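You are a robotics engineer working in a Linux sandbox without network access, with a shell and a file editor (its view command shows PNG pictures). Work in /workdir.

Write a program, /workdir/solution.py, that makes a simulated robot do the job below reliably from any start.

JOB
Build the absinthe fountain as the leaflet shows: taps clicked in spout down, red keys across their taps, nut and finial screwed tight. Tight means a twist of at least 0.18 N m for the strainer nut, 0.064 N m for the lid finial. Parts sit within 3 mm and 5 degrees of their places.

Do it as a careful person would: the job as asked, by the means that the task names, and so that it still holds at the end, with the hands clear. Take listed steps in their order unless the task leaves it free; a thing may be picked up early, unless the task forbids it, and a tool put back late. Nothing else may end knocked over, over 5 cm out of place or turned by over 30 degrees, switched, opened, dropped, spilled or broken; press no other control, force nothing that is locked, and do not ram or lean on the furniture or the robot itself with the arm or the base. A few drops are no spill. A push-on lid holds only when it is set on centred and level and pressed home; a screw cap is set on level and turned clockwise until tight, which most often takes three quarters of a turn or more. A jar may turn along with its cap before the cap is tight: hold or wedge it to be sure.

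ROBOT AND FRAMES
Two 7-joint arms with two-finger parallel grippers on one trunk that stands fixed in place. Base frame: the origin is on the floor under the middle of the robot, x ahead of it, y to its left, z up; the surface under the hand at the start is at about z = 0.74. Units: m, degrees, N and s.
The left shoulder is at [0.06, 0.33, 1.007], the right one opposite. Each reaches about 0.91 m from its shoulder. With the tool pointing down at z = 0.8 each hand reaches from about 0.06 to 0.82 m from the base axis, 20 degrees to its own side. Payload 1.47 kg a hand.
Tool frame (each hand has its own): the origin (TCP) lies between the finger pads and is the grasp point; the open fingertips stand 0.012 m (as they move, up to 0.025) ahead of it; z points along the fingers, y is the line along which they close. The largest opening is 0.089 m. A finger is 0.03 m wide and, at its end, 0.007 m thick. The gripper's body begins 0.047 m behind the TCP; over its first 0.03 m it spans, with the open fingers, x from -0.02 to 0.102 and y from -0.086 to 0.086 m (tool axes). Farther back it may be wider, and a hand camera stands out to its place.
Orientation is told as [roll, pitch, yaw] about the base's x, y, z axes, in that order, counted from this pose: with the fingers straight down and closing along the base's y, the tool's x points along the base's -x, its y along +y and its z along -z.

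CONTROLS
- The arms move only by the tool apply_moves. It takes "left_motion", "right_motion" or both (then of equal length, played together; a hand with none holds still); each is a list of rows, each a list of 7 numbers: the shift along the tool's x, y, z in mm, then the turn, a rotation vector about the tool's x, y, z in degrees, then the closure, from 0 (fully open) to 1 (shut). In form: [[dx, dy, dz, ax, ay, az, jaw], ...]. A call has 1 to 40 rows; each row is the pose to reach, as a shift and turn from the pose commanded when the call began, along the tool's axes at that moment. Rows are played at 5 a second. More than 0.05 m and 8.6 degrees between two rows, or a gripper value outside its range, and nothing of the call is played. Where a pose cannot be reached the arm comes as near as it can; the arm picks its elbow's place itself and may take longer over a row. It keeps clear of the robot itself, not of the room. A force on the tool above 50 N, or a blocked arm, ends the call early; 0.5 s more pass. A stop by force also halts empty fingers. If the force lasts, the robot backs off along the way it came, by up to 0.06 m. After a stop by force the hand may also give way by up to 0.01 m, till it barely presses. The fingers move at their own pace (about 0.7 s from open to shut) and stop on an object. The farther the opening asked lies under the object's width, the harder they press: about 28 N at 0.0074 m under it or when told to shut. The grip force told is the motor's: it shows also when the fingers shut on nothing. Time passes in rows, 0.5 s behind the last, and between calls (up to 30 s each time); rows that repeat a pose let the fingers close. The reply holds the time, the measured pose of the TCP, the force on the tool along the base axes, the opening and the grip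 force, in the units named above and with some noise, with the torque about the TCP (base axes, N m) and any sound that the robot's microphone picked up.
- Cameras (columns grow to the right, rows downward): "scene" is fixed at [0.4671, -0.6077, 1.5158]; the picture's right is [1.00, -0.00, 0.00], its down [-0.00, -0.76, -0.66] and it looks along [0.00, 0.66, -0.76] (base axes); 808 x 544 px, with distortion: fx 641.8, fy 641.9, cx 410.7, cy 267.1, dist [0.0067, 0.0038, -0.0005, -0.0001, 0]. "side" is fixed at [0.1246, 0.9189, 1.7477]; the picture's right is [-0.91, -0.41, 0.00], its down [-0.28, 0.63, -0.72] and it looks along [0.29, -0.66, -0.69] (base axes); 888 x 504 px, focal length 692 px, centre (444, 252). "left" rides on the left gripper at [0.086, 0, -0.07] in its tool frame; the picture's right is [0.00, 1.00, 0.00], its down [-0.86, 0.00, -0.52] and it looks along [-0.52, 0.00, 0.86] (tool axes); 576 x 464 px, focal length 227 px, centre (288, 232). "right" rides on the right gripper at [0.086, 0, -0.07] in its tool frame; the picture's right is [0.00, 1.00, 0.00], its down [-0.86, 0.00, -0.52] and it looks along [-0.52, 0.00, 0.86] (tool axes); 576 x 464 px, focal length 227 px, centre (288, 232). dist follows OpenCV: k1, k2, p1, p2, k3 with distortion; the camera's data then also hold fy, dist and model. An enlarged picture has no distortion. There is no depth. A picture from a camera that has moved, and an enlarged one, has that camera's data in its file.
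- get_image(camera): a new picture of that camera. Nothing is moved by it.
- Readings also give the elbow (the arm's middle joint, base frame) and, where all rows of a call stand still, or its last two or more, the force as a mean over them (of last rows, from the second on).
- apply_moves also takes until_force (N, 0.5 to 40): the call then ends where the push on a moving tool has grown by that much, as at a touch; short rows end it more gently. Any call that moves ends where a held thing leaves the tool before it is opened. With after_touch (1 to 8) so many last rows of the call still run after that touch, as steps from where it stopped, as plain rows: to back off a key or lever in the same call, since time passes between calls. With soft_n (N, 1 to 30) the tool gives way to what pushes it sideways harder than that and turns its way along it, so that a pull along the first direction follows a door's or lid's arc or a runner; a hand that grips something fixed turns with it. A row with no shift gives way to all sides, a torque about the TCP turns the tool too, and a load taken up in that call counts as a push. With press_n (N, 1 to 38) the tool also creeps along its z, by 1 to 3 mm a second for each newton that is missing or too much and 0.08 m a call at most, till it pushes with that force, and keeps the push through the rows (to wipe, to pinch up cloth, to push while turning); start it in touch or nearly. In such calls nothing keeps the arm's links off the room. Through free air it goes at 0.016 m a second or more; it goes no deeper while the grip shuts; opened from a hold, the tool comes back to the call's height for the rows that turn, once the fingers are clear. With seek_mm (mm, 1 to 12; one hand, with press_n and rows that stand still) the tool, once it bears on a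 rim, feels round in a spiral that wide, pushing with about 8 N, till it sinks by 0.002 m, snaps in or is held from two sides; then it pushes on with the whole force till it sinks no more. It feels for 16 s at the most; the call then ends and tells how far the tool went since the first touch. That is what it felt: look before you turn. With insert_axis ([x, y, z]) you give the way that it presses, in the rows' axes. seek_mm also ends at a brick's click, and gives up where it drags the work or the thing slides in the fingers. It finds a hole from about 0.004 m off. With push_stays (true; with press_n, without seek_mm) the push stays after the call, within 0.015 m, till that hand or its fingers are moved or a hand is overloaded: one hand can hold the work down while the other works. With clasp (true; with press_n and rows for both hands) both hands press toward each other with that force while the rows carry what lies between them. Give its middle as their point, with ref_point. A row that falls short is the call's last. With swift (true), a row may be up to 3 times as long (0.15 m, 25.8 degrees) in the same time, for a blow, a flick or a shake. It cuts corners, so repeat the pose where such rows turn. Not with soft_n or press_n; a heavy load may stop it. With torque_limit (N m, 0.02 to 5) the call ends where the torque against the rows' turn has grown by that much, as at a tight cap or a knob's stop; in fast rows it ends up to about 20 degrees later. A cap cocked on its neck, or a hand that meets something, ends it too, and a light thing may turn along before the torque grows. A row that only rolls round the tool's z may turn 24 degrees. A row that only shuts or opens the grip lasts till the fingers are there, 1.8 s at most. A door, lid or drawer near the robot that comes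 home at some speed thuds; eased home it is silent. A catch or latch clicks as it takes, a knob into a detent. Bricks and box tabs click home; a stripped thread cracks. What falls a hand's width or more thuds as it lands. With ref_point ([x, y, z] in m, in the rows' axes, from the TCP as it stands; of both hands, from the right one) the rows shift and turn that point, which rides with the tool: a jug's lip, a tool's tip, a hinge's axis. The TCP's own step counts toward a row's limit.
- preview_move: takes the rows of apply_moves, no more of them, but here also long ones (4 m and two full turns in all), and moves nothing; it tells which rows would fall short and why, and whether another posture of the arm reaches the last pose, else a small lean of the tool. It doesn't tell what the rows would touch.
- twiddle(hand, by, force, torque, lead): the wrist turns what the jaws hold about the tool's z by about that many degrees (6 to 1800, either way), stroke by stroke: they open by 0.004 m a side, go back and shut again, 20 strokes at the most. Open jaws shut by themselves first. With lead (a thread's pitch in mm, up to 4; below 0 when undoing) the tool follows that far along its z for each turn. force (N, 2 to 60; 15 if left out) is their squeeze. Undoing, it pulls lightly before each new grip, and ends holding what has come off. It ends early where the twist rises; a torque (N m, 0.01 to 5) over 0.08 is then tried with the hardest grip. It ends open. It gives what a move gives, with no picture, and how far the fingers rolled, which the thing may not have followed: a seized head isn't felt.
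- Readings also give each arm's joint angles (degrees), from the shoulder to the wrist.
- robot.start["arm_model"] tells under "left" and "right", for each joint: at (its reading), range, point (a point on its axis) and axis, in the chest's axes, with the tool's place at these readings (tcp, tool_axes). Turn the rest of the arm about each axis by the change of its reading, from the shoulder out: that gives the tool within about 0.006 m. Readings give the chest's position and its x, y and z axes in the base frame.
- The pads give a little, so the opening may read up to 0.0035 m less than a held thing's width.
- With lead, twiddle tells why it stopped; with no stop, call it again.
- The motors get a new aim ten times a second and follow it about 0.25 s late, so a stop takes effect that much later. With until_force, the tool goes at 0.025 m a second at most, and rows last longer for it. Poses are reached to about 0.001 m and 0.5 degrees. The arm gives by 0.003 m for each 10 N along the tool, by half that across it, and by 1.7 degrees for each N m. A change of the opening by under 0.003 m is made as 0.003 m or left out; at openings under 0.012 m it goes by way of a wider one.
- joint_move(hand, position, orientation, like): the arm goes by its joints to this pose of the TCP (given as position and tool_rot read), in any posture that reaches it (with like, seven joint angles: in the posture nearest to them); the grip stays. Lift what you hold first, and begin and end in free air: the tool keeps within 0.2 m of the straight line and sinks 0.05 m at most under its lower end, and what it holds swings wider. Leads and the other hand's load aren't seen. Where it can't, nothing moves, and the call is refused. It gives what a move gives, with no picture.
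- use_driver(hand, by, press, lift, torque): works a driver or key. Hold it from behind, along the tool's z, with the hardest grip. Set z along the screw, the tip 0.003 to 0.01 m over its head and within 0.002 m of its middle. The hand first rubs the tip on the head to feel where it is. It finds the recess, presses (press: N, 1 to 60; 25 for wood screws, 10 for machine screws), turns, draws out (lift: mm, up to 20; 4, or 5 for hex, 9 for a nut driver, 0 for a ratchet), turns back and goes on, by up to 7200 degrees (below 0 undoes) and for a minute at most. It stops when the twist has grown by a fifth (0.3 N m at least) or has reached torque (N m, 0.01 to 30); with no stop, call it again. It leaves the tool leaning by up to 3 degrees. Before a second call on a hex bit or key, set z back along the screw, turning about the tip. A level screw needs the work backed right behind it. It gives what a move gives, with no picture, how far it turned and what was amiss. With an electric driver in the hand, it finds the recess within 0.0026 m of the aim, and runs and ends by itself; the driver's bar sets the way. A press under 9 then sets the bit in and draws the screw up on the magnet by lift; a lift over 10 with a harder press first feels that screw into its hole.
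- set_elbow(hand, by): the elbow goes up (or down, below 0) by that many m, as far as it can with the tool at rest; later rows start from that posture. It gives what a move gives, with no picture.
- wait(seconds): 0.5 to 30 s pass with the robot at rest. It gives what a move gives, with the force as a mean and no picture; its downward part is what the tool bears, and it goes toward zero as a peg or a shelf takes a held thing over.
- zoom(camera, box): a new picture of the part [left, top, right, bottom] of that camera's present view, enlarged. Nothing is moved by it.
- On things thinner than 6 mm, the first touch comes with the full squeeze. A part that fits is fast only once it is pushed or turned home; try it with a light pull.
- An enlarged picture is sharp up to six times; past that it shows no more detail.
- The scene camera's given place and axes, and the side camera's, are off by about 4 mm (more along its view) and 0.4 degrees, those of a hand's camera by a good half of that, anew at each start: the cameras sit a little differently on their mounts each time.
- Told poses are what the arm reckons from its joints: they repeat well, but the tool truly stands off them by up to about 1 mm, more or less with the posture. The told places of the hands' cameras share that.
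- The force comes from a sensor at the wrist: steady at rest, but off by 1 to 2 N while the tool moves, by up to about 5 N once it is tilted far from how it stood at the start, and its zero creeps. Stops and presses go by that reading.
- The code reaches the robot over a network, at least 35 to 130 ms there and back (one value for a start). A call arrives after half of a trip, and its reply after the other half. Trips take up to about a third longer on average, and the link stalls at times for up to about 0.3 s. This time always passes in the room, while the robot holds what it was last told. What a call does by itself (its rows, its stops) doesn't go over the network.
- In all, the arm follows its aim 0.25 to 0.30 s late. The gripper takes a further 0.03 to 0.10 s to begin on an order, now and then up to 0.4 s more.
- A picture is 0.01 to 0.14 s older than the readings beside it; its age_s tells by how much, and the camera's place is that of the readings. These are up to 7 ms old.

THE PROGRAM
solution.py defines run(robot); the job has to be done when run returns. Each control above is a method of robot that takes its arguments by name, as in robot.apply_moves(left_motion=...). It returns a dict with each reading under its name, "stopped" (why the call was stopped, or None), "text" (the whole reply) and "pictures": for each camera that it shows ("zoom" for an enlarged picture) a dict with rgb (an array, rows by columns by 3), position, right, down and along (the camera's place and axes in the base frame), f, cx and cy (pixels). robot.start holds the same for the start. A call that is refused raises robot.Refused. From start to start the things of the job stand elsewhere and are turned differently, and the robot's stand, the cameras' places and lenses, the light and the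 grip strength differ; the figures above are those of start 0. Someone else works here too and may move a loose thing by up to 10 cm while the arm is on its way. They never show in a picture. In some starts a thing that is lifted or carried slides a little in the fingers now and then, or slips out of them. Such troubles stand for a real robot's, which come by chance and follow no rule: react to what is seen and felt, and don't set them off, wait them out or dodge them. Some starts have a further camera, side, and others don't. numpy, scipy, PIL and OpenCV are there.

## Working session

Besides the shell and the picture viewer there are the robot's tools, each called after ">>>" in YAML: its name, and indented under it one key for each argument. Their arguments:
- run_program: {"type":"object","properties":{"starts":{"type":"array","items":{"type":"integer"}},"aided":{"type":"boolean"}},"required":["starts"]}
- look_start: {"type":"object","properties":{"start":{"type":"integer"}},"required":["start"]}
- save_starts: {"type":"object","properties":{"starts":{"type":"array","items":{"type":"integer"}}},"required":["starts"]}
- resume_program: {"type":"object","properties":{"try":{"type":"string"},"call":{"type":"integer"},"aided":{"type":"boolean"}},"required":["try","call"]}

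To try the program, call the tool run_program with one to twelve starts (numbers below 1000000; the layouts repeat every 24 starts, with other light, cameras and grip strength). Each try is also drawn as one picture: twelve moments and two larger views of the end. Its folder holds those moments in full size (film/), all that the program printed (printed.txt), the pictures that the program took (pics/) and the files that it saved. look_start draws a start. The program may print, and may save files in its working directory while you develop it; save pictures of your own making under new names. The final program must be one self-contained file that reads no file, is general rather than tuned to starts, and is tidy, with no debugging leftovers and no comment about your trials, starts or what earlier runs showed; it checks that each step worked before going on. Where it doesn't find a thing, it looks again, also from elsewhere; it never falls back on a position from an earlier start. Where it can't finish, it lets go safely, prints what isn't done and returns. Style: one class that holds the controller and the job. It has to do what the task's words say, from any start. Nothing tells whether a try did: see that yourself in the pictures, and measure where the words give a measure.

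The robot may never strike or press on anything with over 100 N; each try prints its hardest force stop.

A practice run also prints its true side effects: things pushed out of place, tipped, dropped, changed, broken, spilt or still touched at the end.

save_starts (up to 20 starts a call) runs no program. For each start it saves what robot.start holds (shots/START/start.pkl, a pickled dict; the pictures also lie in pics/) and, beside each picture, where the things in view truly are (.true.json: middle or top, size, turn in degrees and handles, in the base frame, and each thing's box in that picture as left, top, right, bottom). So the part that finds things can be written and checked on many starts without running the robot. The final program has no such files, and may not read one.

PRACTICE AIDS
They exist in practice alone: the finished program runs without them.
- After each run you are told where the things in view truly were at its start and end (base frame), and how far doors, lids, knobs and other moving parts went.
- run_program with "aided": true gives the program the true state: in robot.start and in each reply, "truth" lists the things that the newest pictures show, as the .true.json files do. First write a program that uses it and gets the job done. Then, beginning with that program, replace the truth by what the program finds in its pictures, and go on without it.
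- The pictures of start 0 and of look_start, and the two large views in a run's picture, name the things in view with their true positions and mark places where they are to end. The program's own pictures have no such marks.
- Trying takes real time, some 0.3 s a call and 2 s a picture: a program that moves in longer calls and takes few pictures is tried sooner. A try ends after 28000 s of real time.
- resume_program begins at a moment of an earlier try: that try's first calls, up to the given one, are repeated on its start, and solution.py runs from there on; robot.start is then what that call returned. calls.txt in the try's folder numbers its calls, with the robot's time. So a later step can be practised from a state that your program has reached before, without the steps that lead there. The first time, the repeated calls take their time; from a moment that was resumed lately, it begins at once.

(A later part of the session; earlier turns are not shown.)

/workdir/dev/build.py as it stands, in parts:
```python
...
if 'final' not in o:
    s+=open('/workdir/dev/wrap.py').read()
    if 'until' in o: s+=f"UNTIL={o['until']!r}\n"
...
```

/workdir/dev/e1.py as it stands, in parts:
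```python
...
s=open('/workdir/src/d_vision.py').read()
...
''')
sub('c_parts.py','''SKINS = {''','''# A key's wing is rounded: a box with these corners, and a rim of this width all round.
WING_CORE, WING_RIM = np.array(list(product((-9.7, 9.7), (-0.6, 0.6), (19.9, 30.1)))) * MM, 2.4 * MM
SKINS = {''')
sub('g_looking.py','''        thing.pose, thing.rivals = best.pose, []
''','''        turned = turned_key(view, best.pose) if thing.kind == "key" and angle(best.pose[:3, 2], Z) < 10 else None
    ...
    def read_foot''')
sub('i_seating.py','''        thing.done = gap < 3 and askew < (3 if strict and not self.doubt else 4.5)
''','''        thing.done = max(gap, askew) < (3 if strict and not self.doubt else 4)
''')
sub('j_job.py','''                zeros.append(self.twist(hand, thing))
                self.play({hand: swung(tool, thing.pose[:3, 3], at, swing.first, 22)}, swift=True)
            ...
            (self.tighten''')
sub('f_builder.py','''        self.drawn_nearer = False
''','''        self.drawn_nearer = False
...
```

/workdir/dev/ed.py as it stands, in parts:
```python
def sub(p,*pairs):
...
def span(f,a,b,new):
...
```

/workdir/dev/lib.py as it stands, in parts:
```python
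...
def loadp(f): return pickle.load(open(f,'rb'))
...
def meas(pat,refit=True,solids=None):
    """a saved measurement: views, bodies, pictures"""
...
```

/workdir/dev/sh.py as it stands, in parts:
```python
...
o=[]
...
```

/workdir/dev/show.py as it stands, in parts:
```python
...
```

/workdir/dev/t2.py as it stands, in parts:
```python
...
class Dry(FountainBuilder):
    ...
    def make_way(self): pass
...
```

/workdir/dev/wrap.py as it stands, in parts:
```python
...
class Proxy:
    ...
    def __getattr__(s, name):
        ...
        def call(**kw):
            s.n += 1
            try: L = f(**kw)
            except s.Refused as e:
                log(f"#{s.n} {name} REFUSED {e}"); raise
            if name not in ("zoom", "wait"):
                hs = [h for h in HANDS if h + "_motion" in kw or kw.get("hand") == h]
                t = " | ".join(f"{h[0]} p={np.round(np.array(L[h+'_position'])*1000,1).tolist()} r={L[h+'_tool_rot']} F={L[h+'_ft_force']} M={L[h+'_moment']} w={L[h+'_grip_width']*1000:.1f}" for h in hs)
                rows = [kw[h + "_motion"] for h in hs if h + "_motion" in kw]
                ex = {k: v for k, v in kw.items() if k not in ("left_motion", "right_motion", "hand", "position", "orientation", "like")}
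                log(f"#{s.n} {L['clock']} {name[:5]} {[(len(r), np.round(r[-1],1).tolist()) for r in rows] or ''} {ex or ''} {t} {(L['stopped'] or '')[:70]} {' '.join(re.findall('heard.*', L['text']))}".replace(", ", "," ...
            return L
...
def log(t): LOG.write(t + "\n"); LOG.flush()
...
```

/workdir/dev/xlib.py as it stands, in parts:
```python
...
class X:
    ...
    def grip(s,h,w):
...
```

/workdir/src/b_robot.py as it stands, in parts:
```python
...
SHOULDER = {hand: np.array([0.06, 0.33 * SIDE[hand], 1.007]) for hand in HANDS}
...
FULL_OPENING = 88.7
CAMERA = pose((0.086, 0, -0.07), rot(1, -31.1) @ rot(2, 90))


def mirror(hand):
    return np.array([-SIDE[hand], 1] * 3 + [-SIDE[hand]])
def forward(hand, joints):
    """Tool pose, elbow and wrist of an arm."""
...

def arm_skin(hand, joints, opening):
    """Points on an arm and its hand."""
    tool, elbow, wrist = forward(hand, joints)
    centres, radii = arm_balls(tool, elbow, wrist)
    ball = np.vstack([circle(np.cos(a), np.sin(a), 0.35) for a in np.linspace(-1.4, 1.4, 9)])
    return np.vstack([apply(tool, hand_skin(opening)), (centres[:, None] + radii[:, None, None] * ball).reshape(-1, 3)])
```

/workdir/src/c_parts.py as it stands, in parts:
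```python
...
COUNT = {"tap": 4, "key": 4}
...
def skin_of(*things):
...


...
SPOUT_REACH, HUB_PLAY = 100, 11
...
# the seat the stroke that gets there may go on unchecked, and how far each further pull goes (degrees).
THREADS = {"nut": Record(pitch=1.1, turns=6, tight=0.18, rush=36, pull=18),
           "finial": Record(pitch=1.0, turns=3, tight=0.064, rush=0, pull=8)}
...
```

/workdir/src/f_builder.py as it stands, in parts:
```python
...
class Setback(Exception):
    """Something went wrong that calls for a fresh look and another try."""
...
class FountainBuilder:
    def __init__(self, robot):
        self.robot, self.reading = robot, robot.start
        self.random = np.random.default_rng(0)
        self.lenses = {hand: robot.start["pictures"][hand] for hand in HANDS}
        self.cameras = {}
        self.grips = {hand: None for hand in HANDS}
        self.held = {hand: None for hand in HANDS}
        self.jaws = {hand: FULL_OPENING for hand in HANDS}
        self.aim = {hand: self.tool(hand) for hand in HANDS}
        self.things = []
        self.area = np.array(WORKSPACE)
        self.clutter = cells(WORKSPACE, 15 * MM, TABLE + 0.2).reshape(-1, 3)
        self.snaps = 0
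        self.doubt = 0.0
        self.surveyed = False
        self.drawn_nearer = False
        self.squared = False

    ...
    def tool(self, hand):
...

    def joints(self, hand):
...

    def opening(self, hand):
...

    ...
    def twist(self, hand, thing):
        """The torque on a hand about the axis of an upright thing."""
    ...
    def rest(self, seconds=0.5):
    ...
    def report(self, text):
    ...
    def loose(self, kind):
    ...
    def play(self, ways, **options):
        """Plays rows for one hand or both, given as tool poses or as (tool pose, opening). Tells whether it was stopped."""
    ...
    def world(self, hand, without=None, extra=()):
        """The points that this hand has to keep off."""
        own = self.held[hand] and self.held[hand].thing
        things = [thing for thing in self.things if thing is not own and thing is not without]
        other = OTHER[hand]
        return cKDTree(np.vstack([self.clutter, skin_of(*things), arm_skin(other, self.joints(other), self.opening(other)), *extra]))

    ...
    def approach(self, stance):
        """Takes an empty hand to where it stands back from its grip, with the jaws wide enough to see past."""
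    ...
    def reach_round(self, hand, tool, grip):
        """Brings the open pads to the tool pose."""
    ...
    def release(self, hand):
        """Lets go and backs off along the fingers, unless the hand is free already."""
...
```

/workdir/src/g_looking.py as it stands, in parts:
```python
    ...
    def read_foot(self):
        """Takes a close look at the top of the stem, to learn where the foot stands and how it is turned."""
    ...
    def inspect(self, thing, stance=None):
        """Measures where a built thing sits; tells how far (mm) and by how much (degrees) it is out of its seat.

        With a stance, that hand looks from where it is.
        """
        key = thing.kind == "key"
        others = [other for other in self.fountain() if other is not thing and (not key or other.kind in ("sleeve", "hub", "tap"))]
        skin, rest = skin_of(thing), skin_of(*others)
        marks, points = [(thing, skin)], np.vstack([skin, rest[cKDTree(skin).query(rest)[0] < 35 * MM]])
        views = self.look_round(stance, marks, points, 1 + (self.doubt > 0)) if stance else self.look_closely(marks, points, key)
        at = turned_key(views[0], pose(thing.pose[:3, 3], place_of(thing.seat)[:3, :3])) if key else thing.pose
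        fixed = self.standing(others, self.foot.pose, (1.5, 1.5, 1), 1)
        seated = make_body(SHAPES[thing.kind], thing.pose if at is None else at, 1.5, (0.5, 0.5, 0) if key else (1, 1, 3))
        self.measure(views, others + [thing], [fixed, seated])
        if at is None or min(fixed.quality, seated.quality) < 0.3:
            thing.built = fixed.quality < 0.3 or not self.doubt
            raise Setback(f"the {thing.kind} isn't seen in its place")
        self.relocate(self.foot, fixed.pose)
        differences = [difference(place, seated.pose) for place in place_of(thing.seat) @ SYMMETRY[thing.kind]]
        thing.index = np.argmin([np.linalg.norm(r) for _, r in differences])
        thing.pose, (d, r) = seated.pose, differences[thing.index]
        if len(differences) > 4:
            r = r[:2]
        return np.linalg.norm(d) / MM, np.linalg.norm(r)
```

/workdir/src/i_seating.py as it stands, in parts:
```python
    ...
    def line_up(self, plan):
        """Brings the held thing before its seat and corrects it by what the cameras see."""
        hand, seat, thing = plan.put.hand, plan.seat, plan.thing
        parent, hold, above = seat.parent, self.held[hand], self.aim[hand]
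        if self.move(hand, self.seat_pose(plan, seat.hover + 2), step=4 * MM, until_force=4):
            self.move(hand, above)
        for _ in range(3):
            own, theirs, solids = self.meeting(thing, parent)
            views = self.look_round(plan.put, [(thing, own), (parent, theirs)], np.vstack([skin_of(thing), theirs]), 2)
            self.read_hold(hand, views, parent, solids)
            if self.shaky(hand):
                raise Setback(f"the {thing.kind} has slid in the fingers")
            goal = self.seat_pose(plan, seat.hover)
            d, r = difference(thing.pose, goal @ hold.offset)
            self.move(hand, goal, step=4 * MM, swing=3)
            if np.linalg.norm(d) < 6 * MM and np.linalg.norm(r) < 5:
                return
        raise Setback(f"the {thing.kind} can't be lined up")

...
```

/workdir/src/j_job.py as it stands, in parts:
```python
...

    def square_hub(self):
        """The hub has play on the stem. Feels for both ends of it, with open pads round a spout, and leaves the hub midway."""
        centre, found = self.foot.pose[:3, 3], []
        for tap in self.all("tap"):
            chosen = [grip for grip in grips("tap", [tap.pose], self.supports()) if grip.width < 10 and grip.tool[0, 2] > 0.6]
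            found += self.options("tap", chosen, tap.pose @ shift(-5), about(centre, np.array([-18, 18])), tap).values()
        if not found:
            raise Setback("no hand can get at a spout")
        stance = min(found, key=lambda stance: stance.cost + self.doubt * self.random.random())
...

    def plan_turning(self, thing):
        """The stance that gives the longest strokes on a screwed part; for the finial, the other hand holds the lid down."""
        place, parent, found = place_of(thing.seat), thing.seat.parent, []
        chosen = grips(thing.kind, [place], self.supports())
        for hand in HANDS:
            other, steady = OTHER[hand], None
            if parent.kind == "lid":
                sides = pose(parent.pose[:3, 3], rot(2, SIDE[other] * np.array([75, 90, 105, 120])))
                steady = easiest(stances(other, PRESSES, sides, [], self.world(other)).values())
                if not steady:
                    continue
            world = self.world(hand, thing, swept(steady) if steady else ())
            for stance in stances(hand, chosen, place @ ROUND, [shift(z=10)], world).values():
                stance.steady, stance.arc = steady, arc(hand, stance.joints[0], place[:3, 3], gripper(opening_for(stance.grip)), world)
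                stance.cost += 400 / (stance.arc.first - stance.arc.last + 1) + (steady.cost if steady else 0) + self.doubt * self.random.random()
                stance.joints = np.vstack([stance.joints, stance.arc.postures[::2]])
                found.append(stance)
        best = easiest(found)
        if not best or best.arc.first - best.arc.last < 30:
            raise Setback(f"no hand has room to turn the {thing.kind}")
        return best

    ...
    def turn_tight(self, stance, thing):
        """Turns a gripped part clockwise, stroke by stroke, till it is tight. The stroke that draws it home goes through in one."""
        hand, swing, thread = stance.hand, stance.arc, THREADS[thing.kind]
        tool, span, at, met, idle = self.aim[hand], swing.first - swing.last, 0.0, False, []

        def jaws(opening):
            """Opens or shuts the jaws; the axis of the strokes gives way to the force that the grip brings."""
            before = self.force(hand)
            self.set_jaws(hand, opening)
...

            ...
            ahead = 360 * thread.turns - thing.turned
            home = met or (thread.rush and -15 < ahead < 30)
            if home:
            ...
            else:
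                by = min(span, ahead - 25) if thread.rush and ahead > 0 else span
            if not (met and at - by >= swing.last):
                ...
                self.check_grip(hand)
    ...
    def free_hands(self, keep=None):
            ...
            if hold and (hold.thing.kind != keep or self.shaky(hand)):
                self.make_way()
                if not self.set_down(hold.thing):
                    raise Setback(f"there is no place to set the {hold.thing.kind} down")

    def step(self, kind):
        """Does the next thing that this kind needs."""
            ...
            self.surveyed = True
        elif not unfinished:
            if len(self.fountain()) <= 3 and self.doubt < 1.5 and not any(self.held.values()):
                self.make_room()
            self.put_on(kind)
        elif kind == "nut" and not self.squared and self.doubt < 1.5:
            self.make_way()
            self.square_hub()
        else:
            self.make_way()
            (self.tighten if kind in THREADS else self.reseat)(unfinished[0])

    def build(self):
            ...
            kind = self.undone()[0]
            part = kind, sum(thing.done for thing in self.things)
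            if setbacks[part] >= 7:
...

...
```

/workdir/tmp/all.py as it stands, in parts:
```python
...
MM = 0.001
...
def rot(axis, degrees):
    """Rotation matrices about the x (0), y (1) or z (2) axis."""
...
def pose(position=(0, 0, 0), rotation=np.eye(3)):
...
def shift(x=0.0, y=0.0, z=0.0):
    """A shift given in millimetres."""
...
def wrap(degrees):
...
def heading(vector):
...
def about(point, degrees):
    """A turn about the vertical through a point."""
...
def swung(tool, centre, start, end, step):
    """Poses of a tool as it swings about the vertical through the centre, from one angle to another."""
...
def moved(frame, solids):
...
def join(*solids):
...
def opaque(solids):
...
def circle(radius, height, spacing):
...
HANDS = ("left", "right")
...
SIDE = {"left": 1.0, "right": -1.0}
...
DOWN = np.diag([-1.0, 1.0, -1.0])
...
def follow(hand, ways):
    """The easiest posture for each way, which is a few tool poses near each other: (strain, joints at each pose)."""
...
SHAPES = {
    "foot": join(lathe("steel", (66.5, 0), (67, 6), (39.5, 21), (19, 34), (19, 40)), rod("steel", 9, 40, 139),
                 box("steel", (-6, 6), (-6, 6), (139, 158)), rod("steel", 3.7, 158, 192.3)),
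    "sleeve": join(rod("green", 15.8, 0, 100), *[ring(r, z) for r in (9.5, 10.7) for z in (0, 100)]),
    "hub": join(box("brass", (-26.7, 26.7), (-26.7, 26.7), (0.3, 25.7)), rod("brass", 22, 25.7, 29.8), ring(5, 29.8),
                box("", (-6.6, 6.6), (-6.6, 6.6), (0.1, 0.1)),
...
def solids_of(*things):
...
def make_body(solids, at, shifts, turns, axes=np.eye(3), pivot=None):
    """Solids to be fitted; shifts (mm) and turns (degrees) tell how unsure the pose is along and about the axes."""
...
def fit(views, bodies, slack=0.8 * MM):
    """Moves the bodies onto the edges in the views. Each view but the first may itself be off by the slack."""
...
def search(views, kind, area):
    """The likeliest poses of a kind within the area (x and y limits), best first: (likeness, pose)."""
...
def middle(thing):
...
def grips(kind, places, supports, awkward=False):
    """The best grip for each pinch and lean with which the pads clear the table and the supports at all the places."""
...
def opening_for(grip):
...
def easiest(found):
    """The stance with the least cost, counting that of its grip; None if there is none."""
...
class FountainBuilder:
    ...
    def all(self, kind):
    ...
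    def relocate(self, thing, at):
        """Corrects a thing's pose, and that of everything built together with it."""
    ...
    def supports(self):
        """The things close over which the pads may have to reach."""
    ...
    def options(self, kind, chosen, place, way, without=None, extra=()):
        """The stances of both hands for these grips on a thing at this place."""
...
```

View /workdir/tmp/s.png

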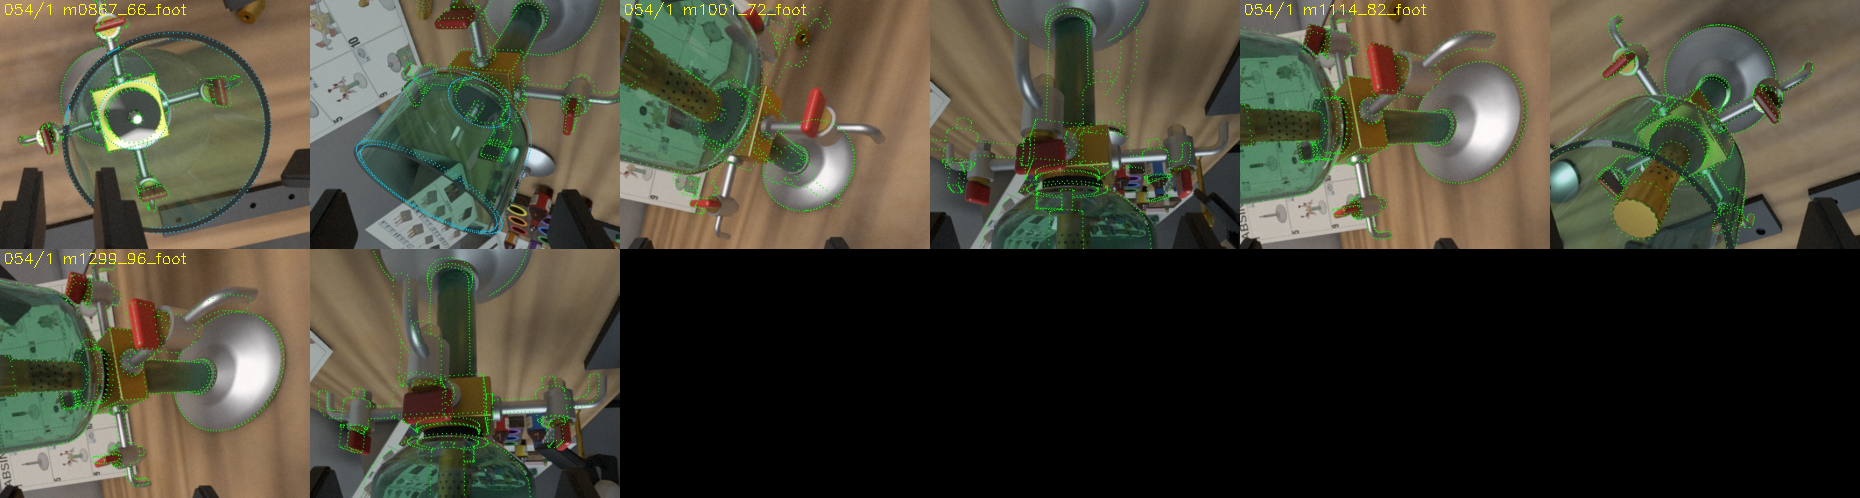

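```bash
cd /workdir; python3 dev/sh.py 1700 1 runs/054_start4/m1033*.jpg runs/054_start4/m1141*.jpg; grep -h "_nut q.*q=" runs/05[2-4]*/log.txt | cut -c1-120
```

```text
   m1006_35_nut q=0.43/39 d=[0.5,-0.2,-0.0] r=[0.0,0.0,-0.0] q=0.71/322 d=[3.2,2.1,-1.9] r=[0.1,0.7,-0.3]
   m1135_86_nut q=0.39/39 d=[-0.1,0.4,-0.1] r=[0.0,0.0,-0.0] q=0.65/303 d=[1.7,1.3,-2.3] r=[-2.0,0.6,0.8]
   m1039_63_nut q=0.34/47 d=[0.7,2.7,0.7] r=[0.0,0.0,0.0] q=0.71/314 d=[-0.2,-0.2,-1.4] r=[-0.6,0.7,0.0]
   m1058_64_nut q=0.39/44 d=[0.5,2.5,0.3] r=[0.0,0.0,0.0] q=0.69/296 d=[-0.2,-0.1,-1.4] r=[-0.5,0.5,0.1]
   m0930_49_nut q=0.45/45 d=[0.8,0.9,0.0] r=[0.0,0.0,-0.0] q=0.73/388 d=[-0.3,-0.4,-1.2] r=[-0.7,0.3,0.1]
   m0934_71_nut q=0.42/36 d=[1.2,0.3,-0.2] r=[0.0,0.0,-0.0] q=0.69/338 d=[-0.0,-0.1,-1.5] r=[-0.4,0.8,-0.0]
   m1033_80_nut q=0.28/42 d=[1.0,1.1,1.5] r=[0.0,0.0,0.0] q=0.68/385 d=[0.4,0.4,-2.0] r=[-0.1,0.3,-0.0]
   m1050_81_nut q=0.29/43 d=[0.6,0.9,0.1] r=[0.0,0.0,0.0] q=0.71/380 d=[0.6,0.3,-1.2] r=[-0.2,0.4,-0.0]
   m1141_90_nut q=0.27/40 d=[1.2,-0.4,0.9] r=[0.0,0.0,-0.0] q=0.77/338 d=[0.1,-0.5,-2.9] r=[-0.0,0.5,0.0]
   m0873_74_nut q=0.43/45 d=[-0.8,-0.2,-0.2] r=[0.0,0.0,-0.0] q=0.74/353 d=[0.2,-0.4,-1.4] r=[-0.2,-1.9,-0.4]
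   m0877_63_nut q=0.44/43 d=[-0.5,0.2,-0.0] r=[0.0,0.0,0.0] q=0.73/364 d=[-0.4,0.1,-1.6] r=[0.6,0.8,-0.1]
```

View /workdir/tmp/s.png

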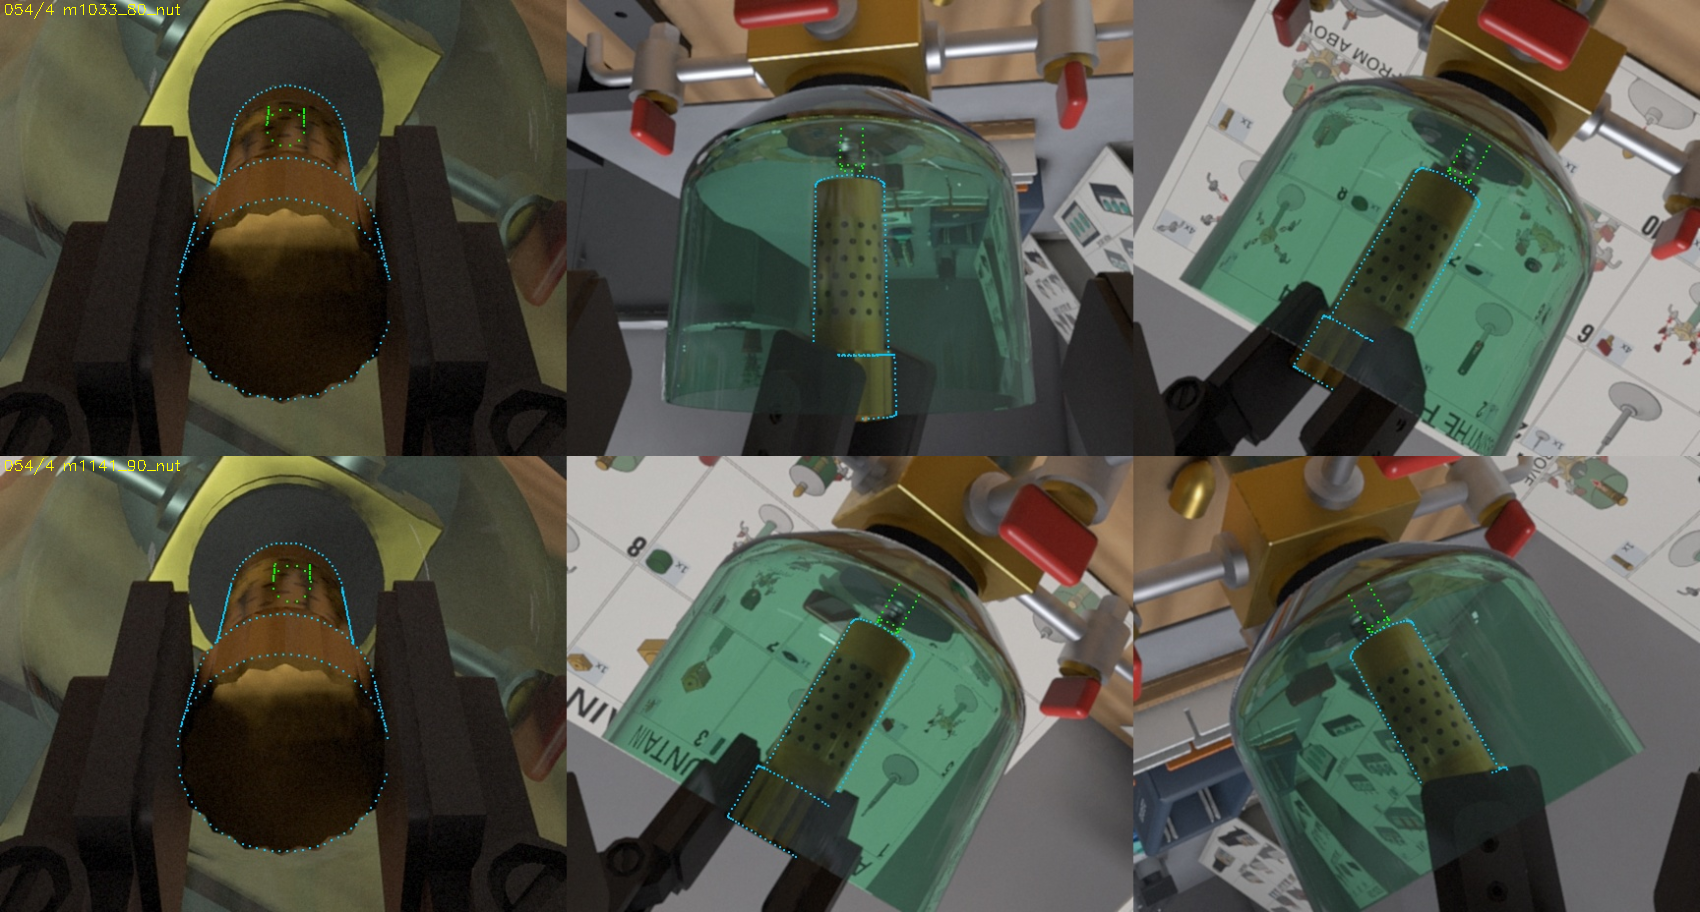

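```bash
cd /workdir; cat > tmp/k2.py <<'EOF'
exec(open('/workdir/dev/lib.py').read())
import re
for run in sorted(glob.glob('/workdir/runs/05[24]*')):
  for l in open(run+'/log.txt'):
    if re.search(r'_nut q.*q=',l):
        name=l.split()[0]; n=int(name[1:5])
        sts=sorted(glob.glob(f'{run}/s[0-9]*.pkl')); st=loadp([s for s in sts if int(s.split('/')[-1][1:5])<n][-1])[1]
        views,B,Ps=meas(run.split('runs/')[1]+'/'+name,False)
        foot=[t for t in st['things'] if t.kind=='foot'][0]; hub=[t for t in st['things'] if t.kind=='hub'][0]
        ch=B[0].pose@np.linalg.inv(foot.pose); p0=B[0].pose.copy(); n0=B[1].pose.copy()
        import copy
        A=copy.deepcopy(B); fit(views,A,1.5*MM)
        for v in views: v.blockers=join(v.hands,moved(ch,opaque(solids_of(*[t for t in st['things'] if t.built and t.kind not in('hub','nut')]))))
        h0=ch@hub.pose
        C=[make_body(SHAPES['hub'],h0,(1.5,1.5,0.6),(0,0,2),pivot=np.zeros(3)),B[1]]; fit(views,C,1.5*MM)
        ra=(A[1].pose-n0)[:3,3]-(A[0].pose-p0)[:3,3]; rc=(C[1].pose-n0)[:3,3]-(C[0].pose-h0)[:3,3]
        print(run[-10:],name,'stud q %.2f'%A[0].quality,'hub q %.2f/%d'%(C[0].quality,C[0].seen),np.round((C[0].pose-h0)[:3,3]/MM,1),'rel diff',np.round((rc-ra)/MM,1))
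EOF
python3 tmp/k2.py
```

```text
052_start0 m1006_35_nut stud q 0.37 hub q 0.55/328 [1.8 1.1 0.4] rel diff [-2.  -1.9 -3.3]
052_start2 m1135_86_nut stud q 0.38 hub q 0.44/352 [-0.6 -0.6 -0.1] rel diff [0.3 0.2 1. ]
052_start3 m1039_63_nut stud q 0.30 hub q 0.65/426 [-0.7  1.8 -0.3] rel diff [ 0.1 -0.  -2.5]
052_start3 m1058_64_nut stud q 0.40 hub q 0.68/415 [-0.5  1.7  0. ] rel diff [ 0.2  0.3 -2.1]
052_start5 m0930_49_nut stud q 0.44 hub q 0.57/432 [ 0.4  0.1 -0.1] rel diff [-0.1  0.2 -1.2]
054_start1 m0934_71_nut stud q 0.40 hub q 0.54/429 [0.5 0.2 0.2] rel diff [ 0.2 -0.2 -2.1]
054_start4 m1033_80_nut stud q 0.26 hub q 0.56/378 [ 0.4  0.8 -0.3] rel diff [1.4 0.1 0.6]
054_start4 m1050_81_nut stud q 0.29 hub q 0.55/364 [ 0.4  0.8 -0.1] rel diff [0.2 0.7 0.6]
054_start4 m1141_90_nut stud q 0.19 hub q 0.56/371 [-3.2 -1.9  1. ] rel diff [ 2.9 -0.  -1.8]
054_start6 m0873_74_nut stud q 0.42 hub q 0.61/336 [-1.5  0.3 -0.4] rel diff [ 0.5 -0.2 -3.4]
054_start7 m0877_63_nut stud q 0.42 hub q 0.62/424 [-1.6  0.8 -1.1] rel diff [ 0.2 -0.1 -1.1]
```

View /workdir/start0/pics/000_side.png

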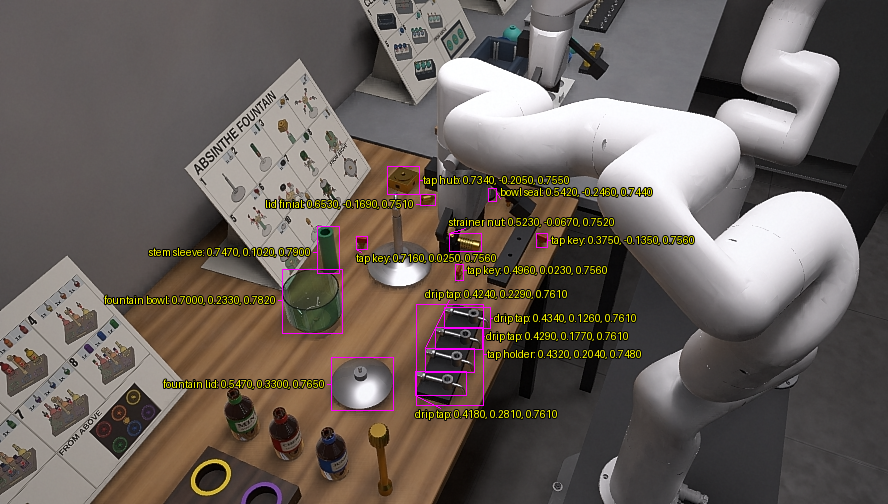

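```bash
cd /workdir; grep "^   m1[1-5]\|survey\|^==" runs/054_start7/log.txt | sed -n '/m1102/,$p' | cut -c1-230 | grep -v "finial q\|lid q" | tail -42 | head -30; python3 dev/sh.py 900 2 runs/054_start7/m1375*.jpg runs/054_start7/m1425*.jpg runs/054_start7/m1479*.jpg runs/054_start7/m1532*.jpg
```

```text
   m1347_04_foot q=0.30/3651 d=[1.9,-1.8,-0.7] r=[0.0,0.0,-2.3]
   m1347_05_foot q=0.30/3571 d=[1.8,-1.8,-1.1] r=[0.0,0.0,-2.4]
== step key at call 1347 clock 2535.1 real 4413 cpu 915
   m1362_06_sleeve q=0.73/446 d=[-2.1,0.7,0.6] r=[0.0,0.0,-0.4] q=0.70/190 d=[-2.2,0.3,0.6] r=[-0.0,-0.0,0.0]
== #1362 2588s the key sits: 0.5 mm, 3.6 degrees
== step key at call 1362 clock 2588.3 real 4457 cpu 919
   m1375_07_sleeve q=0.67/602 d=[0.3,0.2,0.7] r=[0.0,0.0,0.3] q=0.32/141 d=[-0.7,2.6,-2.3] r=[-0.0,-0.0,0.0]
== #1375 2611s SETBACK the key isn't seen in its place
== step key at call 1375 clock 2611.1 real 4481 cpu 924
   survey foot(671,96,0;0.61) tap holder(492,200,0;0.74) key holder(471,-45,0;0.79)
   m1411_08_foot q=0.47/3796 d=[3.0,-4.5,0.1] r=[0.0,0.0,30.2]
   m1411_09_foot q=0.43/3693 d=[3.1,-4.5,0.3] r=[0.0,0.0,12.5]
   m1411_10_foot q=0.48/3796 d=[3.0,-4.4,0.1] r=[0.0,0.0,0.4]
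   m1411_11_foot q=0.48/3801 d=[3.0,-4.4,0.2] r=[0.0,0.0,-14.6]
   m1411_12_foot q=0.48/3793 d=[3.1,-4.5,-0.0] r=[0.0,0.0,-29.6]
   m1411_13_foot q=0.33/4270 d=[3.1,-4.5,0.2] r=[0.0,0.0,-11.5]
== step key at call 1411 clock 2689.2 real 4644 cpu 1023
   m1425_14_sleeve q=0.65/578 d=[-4.0,1.3,2.0] r=[0.0,0.0,-0.1] q=0.20/198 d=[-2.8,2.3,-0.4] r=[-0.1,-0.1,0.0]
== #1425 2744s SETBACK the key isn't seen in its place
== step key at call 1425 clock 2743.5 real 4686 cpu 1028
   survey foot(671,93,0;0.61) key(567,22,104;0.42) tap holder(493,200,0;0.72) key holder(471,-45,0;0.73)
   m1464_15_foot q=0.43/3483 d=[2.0,-1.0,-1.0] r=[0.0,0.0,29.8]
   m1464_16_foot q=0.44/3469 d=[2.0,-1.0,-1.2] r=[0.0,0.0,14.8]
   m1464_17_foot q=0.44/3457 d=[2.3,-1.1,-1.9] r=[0.0,0.0,-0.1]
   m1464_18_foot q=0.43/3493 d=[2.4,-1.1,-0.2] r=[0.0,0.0,-15.1]
   m1464_19_foot q=0.31/3333 d=[2.6,-1.3,-0.7] r=[0.0,0.0,2.7]
   m1464_20_foot q=0.32/3281 d=[2.6,-1.3,-1.0] r=[0.0,0.0,-7.7]
== step key at call 1464 clock 2826.7 real 4835 cpu 1116
   m1479_21_sleeve q=0.69/534 d=[-1.3,3.3,0.4] r=[0.0,0.0,0.1] q=0.27/215 d=[-2.7,5.1,-0.1] r=[0.1,-0.1,-0.0]
== #1479 2880s SETBACK the key isn't seen in its place
```

View /workdir/tmp/s.png

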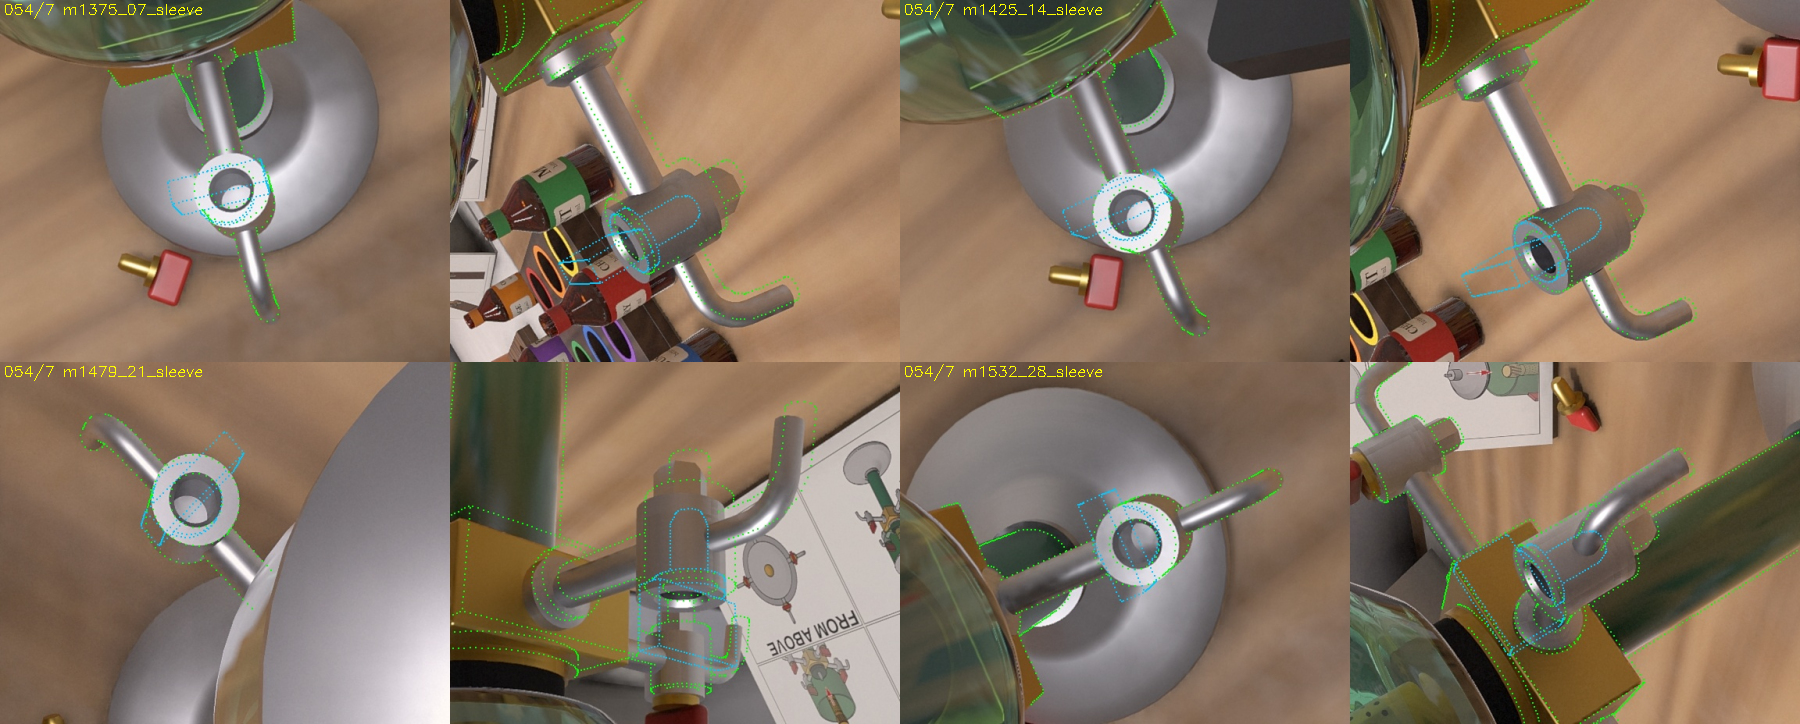

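```bash
cd /workdir; cat > tmp/k3.py <<'EOF'
exec(open('/workdir/dev/lib.py').read())
import copy
st=loadp(glob.glob('/workdir/runs/054_start1/s1299*')[0])[1]
def mk():
    b=FountainBuilder.__new__(FountainBuilder); b.__dict__.update(copy.deepcopy(st)); b.reading={}
    for h in HANDS:
        q=follow(h,pose((0.36, 0.48 * SIDE[h], 1.12), rot(2, 180 + 20 * SIDE[h]) @ rot(1, 10) @ DOWN)[None,None])[1][0,0]
        b.reading[h+'_joint angles']=q; b.reading[h+'_grip_width']=0.0887
    b.clutter=b.clutter[:1]
    return b
for x,y in ((0.58,0),(0.62,0),(0.62,0.09),(0.66,0),(0.66,0.09),(0.69,0.0),(0.69,0.09)):
    row=[]
    for a in (0,15,25,35,45,60,90):
        b=mk(); b.relocate(b.foot,pose((x,y,b.foot.pose[2,3]),rot(2,a)))
        key=min(b.all('key'),key=lambda k:abs(wrap(heading(k.pose[:3,3]-b.foot.pose[:3,3])-a)))
        r=[]
        for awk in (False,True):
            p=easiest(b.options('key',grips('key',[key.pose],b.supports(),awk),key.pose,[np.eye(4)],key).values())
            r.append('-' if not p else f'{p.hand[0]}{p.grip.width:.0f}:{p.cost:.0f}')
        row.append('/'.join(r).ljust(13))
    print(x,y,' '.join(row),flush=True)
EOF
python3 tmp/k3.py
```

```text
0.58 0 -/-           -/-           -/l22:5       -/l22:2       l23:2/l22:1   l23:1/l22:1   l23:1/l22:1  
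0.62 0 -/-           -/-           -/-           -/-           -/l22:2       l23:2/l22:1   l23:1/l22:1  
0.62 0.09 -/-           -/-           -/-           -/l22:4       -/l22:1       l23:2/l22:1   l23:1/l22:1  
0.66 0 -/-           -/-           -/-           -/-           -/-           -/l22:1       l23:1/l22:1  
0.66 0.09 -/-           -/-           -/-           -/-           -/-           -/l22:1       l23:1/l22:1  
0.69 0.0 -/-           -/-           -/-           -/-           -/-           -/l22:2       l23:1/l22:1  
0.69 0.09 -/-           -/-           -/-           -/-           -/-           -/l22:2       l23:1/l22:1  
```

```bash
cd /workdir; cat > tmp/k4.py <<'EOF'
exec(open('/workdir/dev/lib.py').read())
for run in sorted(glob.glob('/workdir/runs/05[24]*')):
    out=[]
    for s in sorted(glob.glob(f'{run}/s[0-9]*.pkl')):
        st=loadp(s)[1]; f=[t for t in st['things'] if t.kind=='foot']
        if f: out.append(f"{s.split('_')[-1][0]}{(heading(f[0].pose[:3,0])+45)%90-45:.1f}")
    print(run[-10:],' '.join(out[:24]))
EOF
python3 tmp/k4.py; sed -n 1,30p dev/ed.py
```

```text
052_start0 s1.4 h1.5 h-2.7 t-2.9 t-3.6 t-3.1 t-2.2 k-2.3 k-2.2 k-1.0 k-0.6 k-0.9 k-1.0 s-1.4 s-1.4 s-1.1 b-1.3 n2.1 n2.1 l1.9 f2.5 f2.2 k1.8 k1.9
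052_start2 s-1.9 h-1.5 t-0.9 t-1.1 t-0.3 t-0.1 t0.6 t-2.5 k-1.3 k-0.6 k-1.3 k-1.6 k-0.3 k-0.2 k-0.2 s1.0 b1.1 b1.1 b1.0 n1.2 n1.2 l0.5 f0.2 f0.2
052_start3 s0.9 h2.1 h0.6 h0.5 t1.1 t0.3 t-1.1 t-0.3 t-0.3 k0.3 k0.4 k-1.0 k-1.3 k-1.2 k-1.1 k-1.2 s-0.7 b-0.5 n-0.6 n-0.6 n-0.6 n-0.3 l-0.5 f-1.4
052_start5 s-1.6 h-2.1 t-1.4 t-1.0 t0.0 t-3.7 t-3.9 k-4.6 k-5.0 k-5.3 k-5.3 k-5.3 k-5.4 s-7.1 b-7.1 n-7.2 n-7.2 l-7.3 f-6.9 f-6.7 k-7.4 k-7.2 k-7.3 k-7.6
054_start1 s-2.4 h-2.8 h-2.8 h5.5 t3.1 t2.9 t3.4 t3.0 k3.0 k2.6 k2.4 k2.4 s2.1 b1.6 n1.7 n1.7 n0.7 l0.8 f1.5 f1.6 k-0.2 k-0.3 k-0.0 k-0.3
054_start4 s-0.8 h-0.4 h-0.4 h-4.6 t-3.0 t-3.1 t0.6 t0.7 t2.1 t1.6 k1.8 k1.7 k2.0 k1.8 s1.1 b1.4 n1.4 n1.4 n1.4 n1.4 n1.4 n1.4
054_start6 s0.6 h-0.9 t-0.3 t-1.4 t-2.8 t-2.6 k-2.0 k-2.0 k-1.8 k-2.0 s-1.7 s-1.7 s-1.9 b-1.9 n-1.8 n-1.8 n-1.8 n-1.8 n2.1 l2.0 l1.8 f2.2 f2.0 f2.2
054_start7 s2.6 h1.1 t2.1 t2.4 t3.3 t2.7 k3.1 k3.1 k3.1 k3.0 s2.6 b2.5 b1.7 n2.0 n2.0 n2.0 n1.7 n0.5 l-16.3 f-15.8 f-15.8 k-16.1 k-16.3 k-16.0
def sub(p,*pairs):
    p='/workdir/'+(p if '/' in p else 'src/'+p); s=open(p).read()
    for a,b in zip(pairs[::2],pairs[1::2]):
        assert s.count(a)==1,(s.count(a),a)
        s=s.replace(a,b)
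    open(p,'w').write(s)
def span(f,a,b,new):
    p='/workdir/src/'+f; s=open(p).read(); assert s.count(a)==1,(a,s.count(a)); i=s.index(a); j=s.index(b,i) if b else len(s); open(p,'w').write(s[:i]+new+s[j:])
```

```bash
cd /workdir/dev; cp -r ../src ../bak/src_054; python3 - <<'EOF'
from ed import *
span('j_job.py','    def square_hub(self):','    def plan_turning','''    def hub_drift(self):
        """How far the hub has turned since it was set in the middle of its play; infinite if that is more than the play allows."""
        drift = np.inf if self.square is None else wrap(heading(self.foot.pose[:3, 0]) - self.square)
        return drift if abs(drift) < HUB_PLAY / 2 + 1 else np.inf

    def feel_play(self, stance, slack):
        """Pushes a spout to both ends of the hub's play. Gives the angle at which the hand stands then, and that of the middle."""
        hand, centre, at, ends = stance.hand, self.foot.pose[:3, 3], 0.0, []
        self.rest()
        zero = self.twist(hand, self.foot)
        for sense in (-1, 1):
            while sense * at < 18 and sense * (zero - self.twist(hand, self.foot)) < 0.17:
                at += sense
                if self.play({hand: [about(centre, at) @ stance.tool] * 3}):
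                    raise Setback(f"the {hand} hand was stopped at the spout")
            ends.append(wrap(heading(self.tool(hand)[:3, 3] - centre) - heading(stance.tool[:3, 3] - centre)))
        if ends[1] - ends[0] - slack < HUB_PLAY - 2.5:
            raise Setback("the hub doesn't turn freely")
        return at, ends[1] - slack / 2 - HUB_PLAY / 2

    def square_hub(self):
        """The hub has play on the stem. Brings it to the middle of that, with open pads round a spout."""
        centre, found = self.foot.pose[:3, 3], []
        for tap in self.all("tap"):
            chosen = [grip for grip in grips("tap", [tap.pose], self.supports()) if grip.width < 10 and grip.tool[0, 2] > 0.6]
            found += self.options("tap", chosen, tap.pose @ shift(-5), about(centre, np.array([-18, 18])), tap).values()
        if not found:
            raise Setback("no hand can get at a spout")
        stance = min(found, key=lambda stance: stance.cost + self.doubt * self.random.random())
        self.approach(stance)
        self.reach_round(stance.hand, stance.tool, stance.grip)
        slack = np.degrees((opening_for(stance.grip) - stance.grip.width) / SPOUT_REACH)
        at, midway = self.feel_play(stance, slack) if self.hub_drift() == np.inf else (0.0, -self.hub_drift())
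        for goal in (midway + np.sign(midway - at) * slack / 2, midway):
            self.play({stance.hand: swung(stance.tool, centre, at, goal, 1)})
            at = goal
        self.release(stance.hand)
        self.relocate(self.foot, about(centre, at) @ self.foot.pose)
        self.read_foot()
        self.square = heading(self.foot.pose[:3, 0])
        self.report("the hub is in the middle of its play")

''')
sub('j_job.py',
'''        tool, span, at, met, idle = self.aim[hand], swing.first - swing.last, 0.0, False, []
''','''        tool, span, at, met, idle = self.aim[hand], swing.first - swing.last, 0.0, False, []
        lead = max(span - thread.rush - thread.pull - 3, 25)
''',
'(thread.rush and -15 < ahead < 30)','(thread.rush and -15 < ahead < lead + 5)',
'min(span, ahead - 25) if thread.rush','min(span, ahead - lead) if thread.rush',
'''        elif not unfinished:
            if len''','''        elif self.hub_is_due(kind) and not any(self.held.values()) and self.doubt < 1.5:
            self.make_way()
            self.square_hub()
        elif not unfinished:
            if len''',
'''        elif kind == "nut" and not self.squared and self.doubt < 1.5:
            self.make_way()
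            self.square_hub()
        else:
            self.make_way()
            (self.tighten if kind in THREADS else self.reseat)(unfinished[0])
''','''        else:
            self.make_way()
            (self.tighten if kind in THREADS else self.reseat)(unfinished[int(2 * self.doubt) % len(unfinished)])
''',
'''    def step(self, kind):''','''    def hub_is_due(self, kind):
        """Whether the hub is to be squared now: before the keys go in, and again before the nut clamps it if it has drifted."""
        if kind == "key":
            return self.square is None and len(self.loose("key")) == COUNT["key"]
        return kind == "nut" and not self.loose("nut") and abs(self.hub_drift()) > 3.8

    def step(self, kind):''',
'''            part = kind, sum(thing.done for thing in self.things)''','''            part = kind, sum(thing.done for thing in self.things), sum(thing.built for thing in self.all("key"))''')
sub('f_builder.py','self.squared = False','self.square = None',
'''        return cKDTree(np.vstack([self.clutter, skin_of(*things), arm_skin(other, self.joints(other), self.opening(other)), *extra]))''',
'''        robot = [PEDESTALS, upper_arm(other, self.joints(other)), arm_skin(other, self.joints(other), self.opening(other))]
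        return cKDTree(np.vstack([self.clutter, skin_of(*things), *robot, *extra]))''')
sub('c_parts.py','rush=36, pull=18','rush=42, pull=15')
sub('b_robot.py','''CAMERA = pose((0.086, 0, -0.07), rot(1, -31.1) @ rot(2, 90))
''','''CAMERA = pose((0.086, 0, -0.07), rot(1, -31.1) @ rot(2, 90))
BALL = np.vstack([circle(np.cos(a), np.sin(a), 0.35) for a in np.linspace(-1.4, 1.4, 9)])
PEDESTALS = np.vstack([SHOULDER[hand] - Z * drop + 0.08 * BALL for hand in HANDS for drop in np.arange(0, 0.3, 0.05)])
''',
'''    ball = np.vstack([circle(np.cos(a), np.sin(a), 0.35) for a in np.linspace(-1.4, 1.4, 9)])
''','','radii[:, None, None] * ball','radii[:, None, None] * BALL',
'''def arm_skin(''','''def upper_arm(hand, joints):
    """Points on an arm between shoulder and elbow."""
    return (np.linspace(SHOULDER[hand], forward(hand, joints)[1], 6)[:, None] + 0.09 * BALL).reshape(-1, 3)


def arm_skin(''')
sub('i_seating.py','''        parent, hold, above = seat.parent, self.held[hand], self.aim[hand]
''','''        hold, above = self.held[hand], self.aim[hand]
        parent = self.all("hub")[0] if thing.kind == "nut" else seat.parent
''','''        """Brings the held thing before its seat and corrects it by what the cameras see."""''','''        """Brings the held thing before its seat and corrects it by what the cameras see. The nut goes by the hub: its stud hardly shows."""''')
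sub('g_looking.py','''            thing.built = fixed.quality < 0.3 or not self.doubt''','''            thing.built = fixed.quality < 0.3 or not (self.doubt or (at is None and seated.quality < 0.4))''')
sub('dev/wrap.py','''log(f"#{s.n} {name} REFUSED {e}")''','''log(f"#{s.n} {name} REFUSED {e} {kw.get('hand')} {np.round(kw.get('position', 0), 3)} {np.round(kw.get('like', 0))} | {getattr(s, 'q', '')}")''',
'''            if name not in ("zoom", "wait"):''','''            s.q = [L.get(h + "_joint angles") for h in HANDS]
            if name not in ("zoom", "wait"):''')
EOF
cd ..; cat dev/t2.py | head -60
```

```text
from lib import *
import time
class Fake: pass
def builder(s):
    r=Fake(); r.start={'pictures':{h:None for h in HANDS}}
    for h in HANDS:
        T=pose((0.36, 0.48 * SIDE[h], 1.12), rot(2, 180 + 20 * SIDE[h]) @ rot(1, 10) @ DOWN); q=follow(h,T[None,None])[1][0,0]
        r.start.update({h+'_joint angles':q,h+'_grip_width':0.0887,h+'_position':T[:3,3],h+'_tool_rot':[0,0,0]})
    b=Dry(r)
    b.things,b.area,b.clutter=pickle.load(open(f'/workdir/tmp/world{s}.pkl','rb'))
    for t in b.things: t.done=False
    h=b.all('hub')[0]
    if h.pose[2,2]<0: h.pose=h.rivals[0]
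    return b
def lean(T): return round(angle(T[:3,2],-Z))
d=lambda p:f"{p.pick.hand[0]}{p.pick.grip.width:.0f}/{lean(p.pick.tool)}/{lean(p.put.tool)}={p.cost:.1f}"
class Dry(FountainBuilder):
    out=[]
    def make_way(self): pass
    def take(self,p): return True
    def put_down(self,p): self.out.append(f'[{p.thing.kind} {d(p)} up{p.place[2,2]:.0f} {np.round(p.place[:2,3],2)}]'); p.thing.pose=p.place
    def approach(self,s): self.out.append(f'DRAG {s.hand} {lean(s.tool)}'); self.foot.pose=pose(-X*0.036)@self.foot.pose; raise Setback()
    def hand_over(self,t,seats):
        p=self.relay(t,seats); self.out.append(f'RELAY {d(p)}' if p else 'norelay'); raise Setback()
if __name__=='__main__':
  for s in map(int,sys.argv[1:]):
    b=builder(s); b.foot.pose=pose(b.foot.pose[:3,3]); b.foot.built=True; out=b.out=[]; t0=time.time(); x0=np.round(b.foot.pose[:2,3],2)
    try: b.make_room()
    except Setback: pass
    for k in LEAFLET:
        out.append(k+':')
        while b.loose(k):
            try: p=b.fetch(k); out.append(d(p)+(f'(b{lean(p.backing.tool)})' if k=='tap' else '')); t,seat=p.thing,p.seat
            except Setback as e: out.append('NONE'); t,seat=b.loose(k)[0],seats_for(k,b.fountain())[0]
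            t.pose=place_of(seat); t.built=True; t.seat=seat
            if k in THREADS:
                try: q=b.plan_turning(t); out.append(f'turn {q.hand[0]}{lean(q.tool)} {q.arc.first}..{q.arc.last}'+(f' press{lean(q.steady.tool)}' if q.steady else ''))
                except Setback as e: out.append('NOTURN')
    print(s,x0,' '.join(out),f'{time.time()-t0:.0f}s',flush=True)
```

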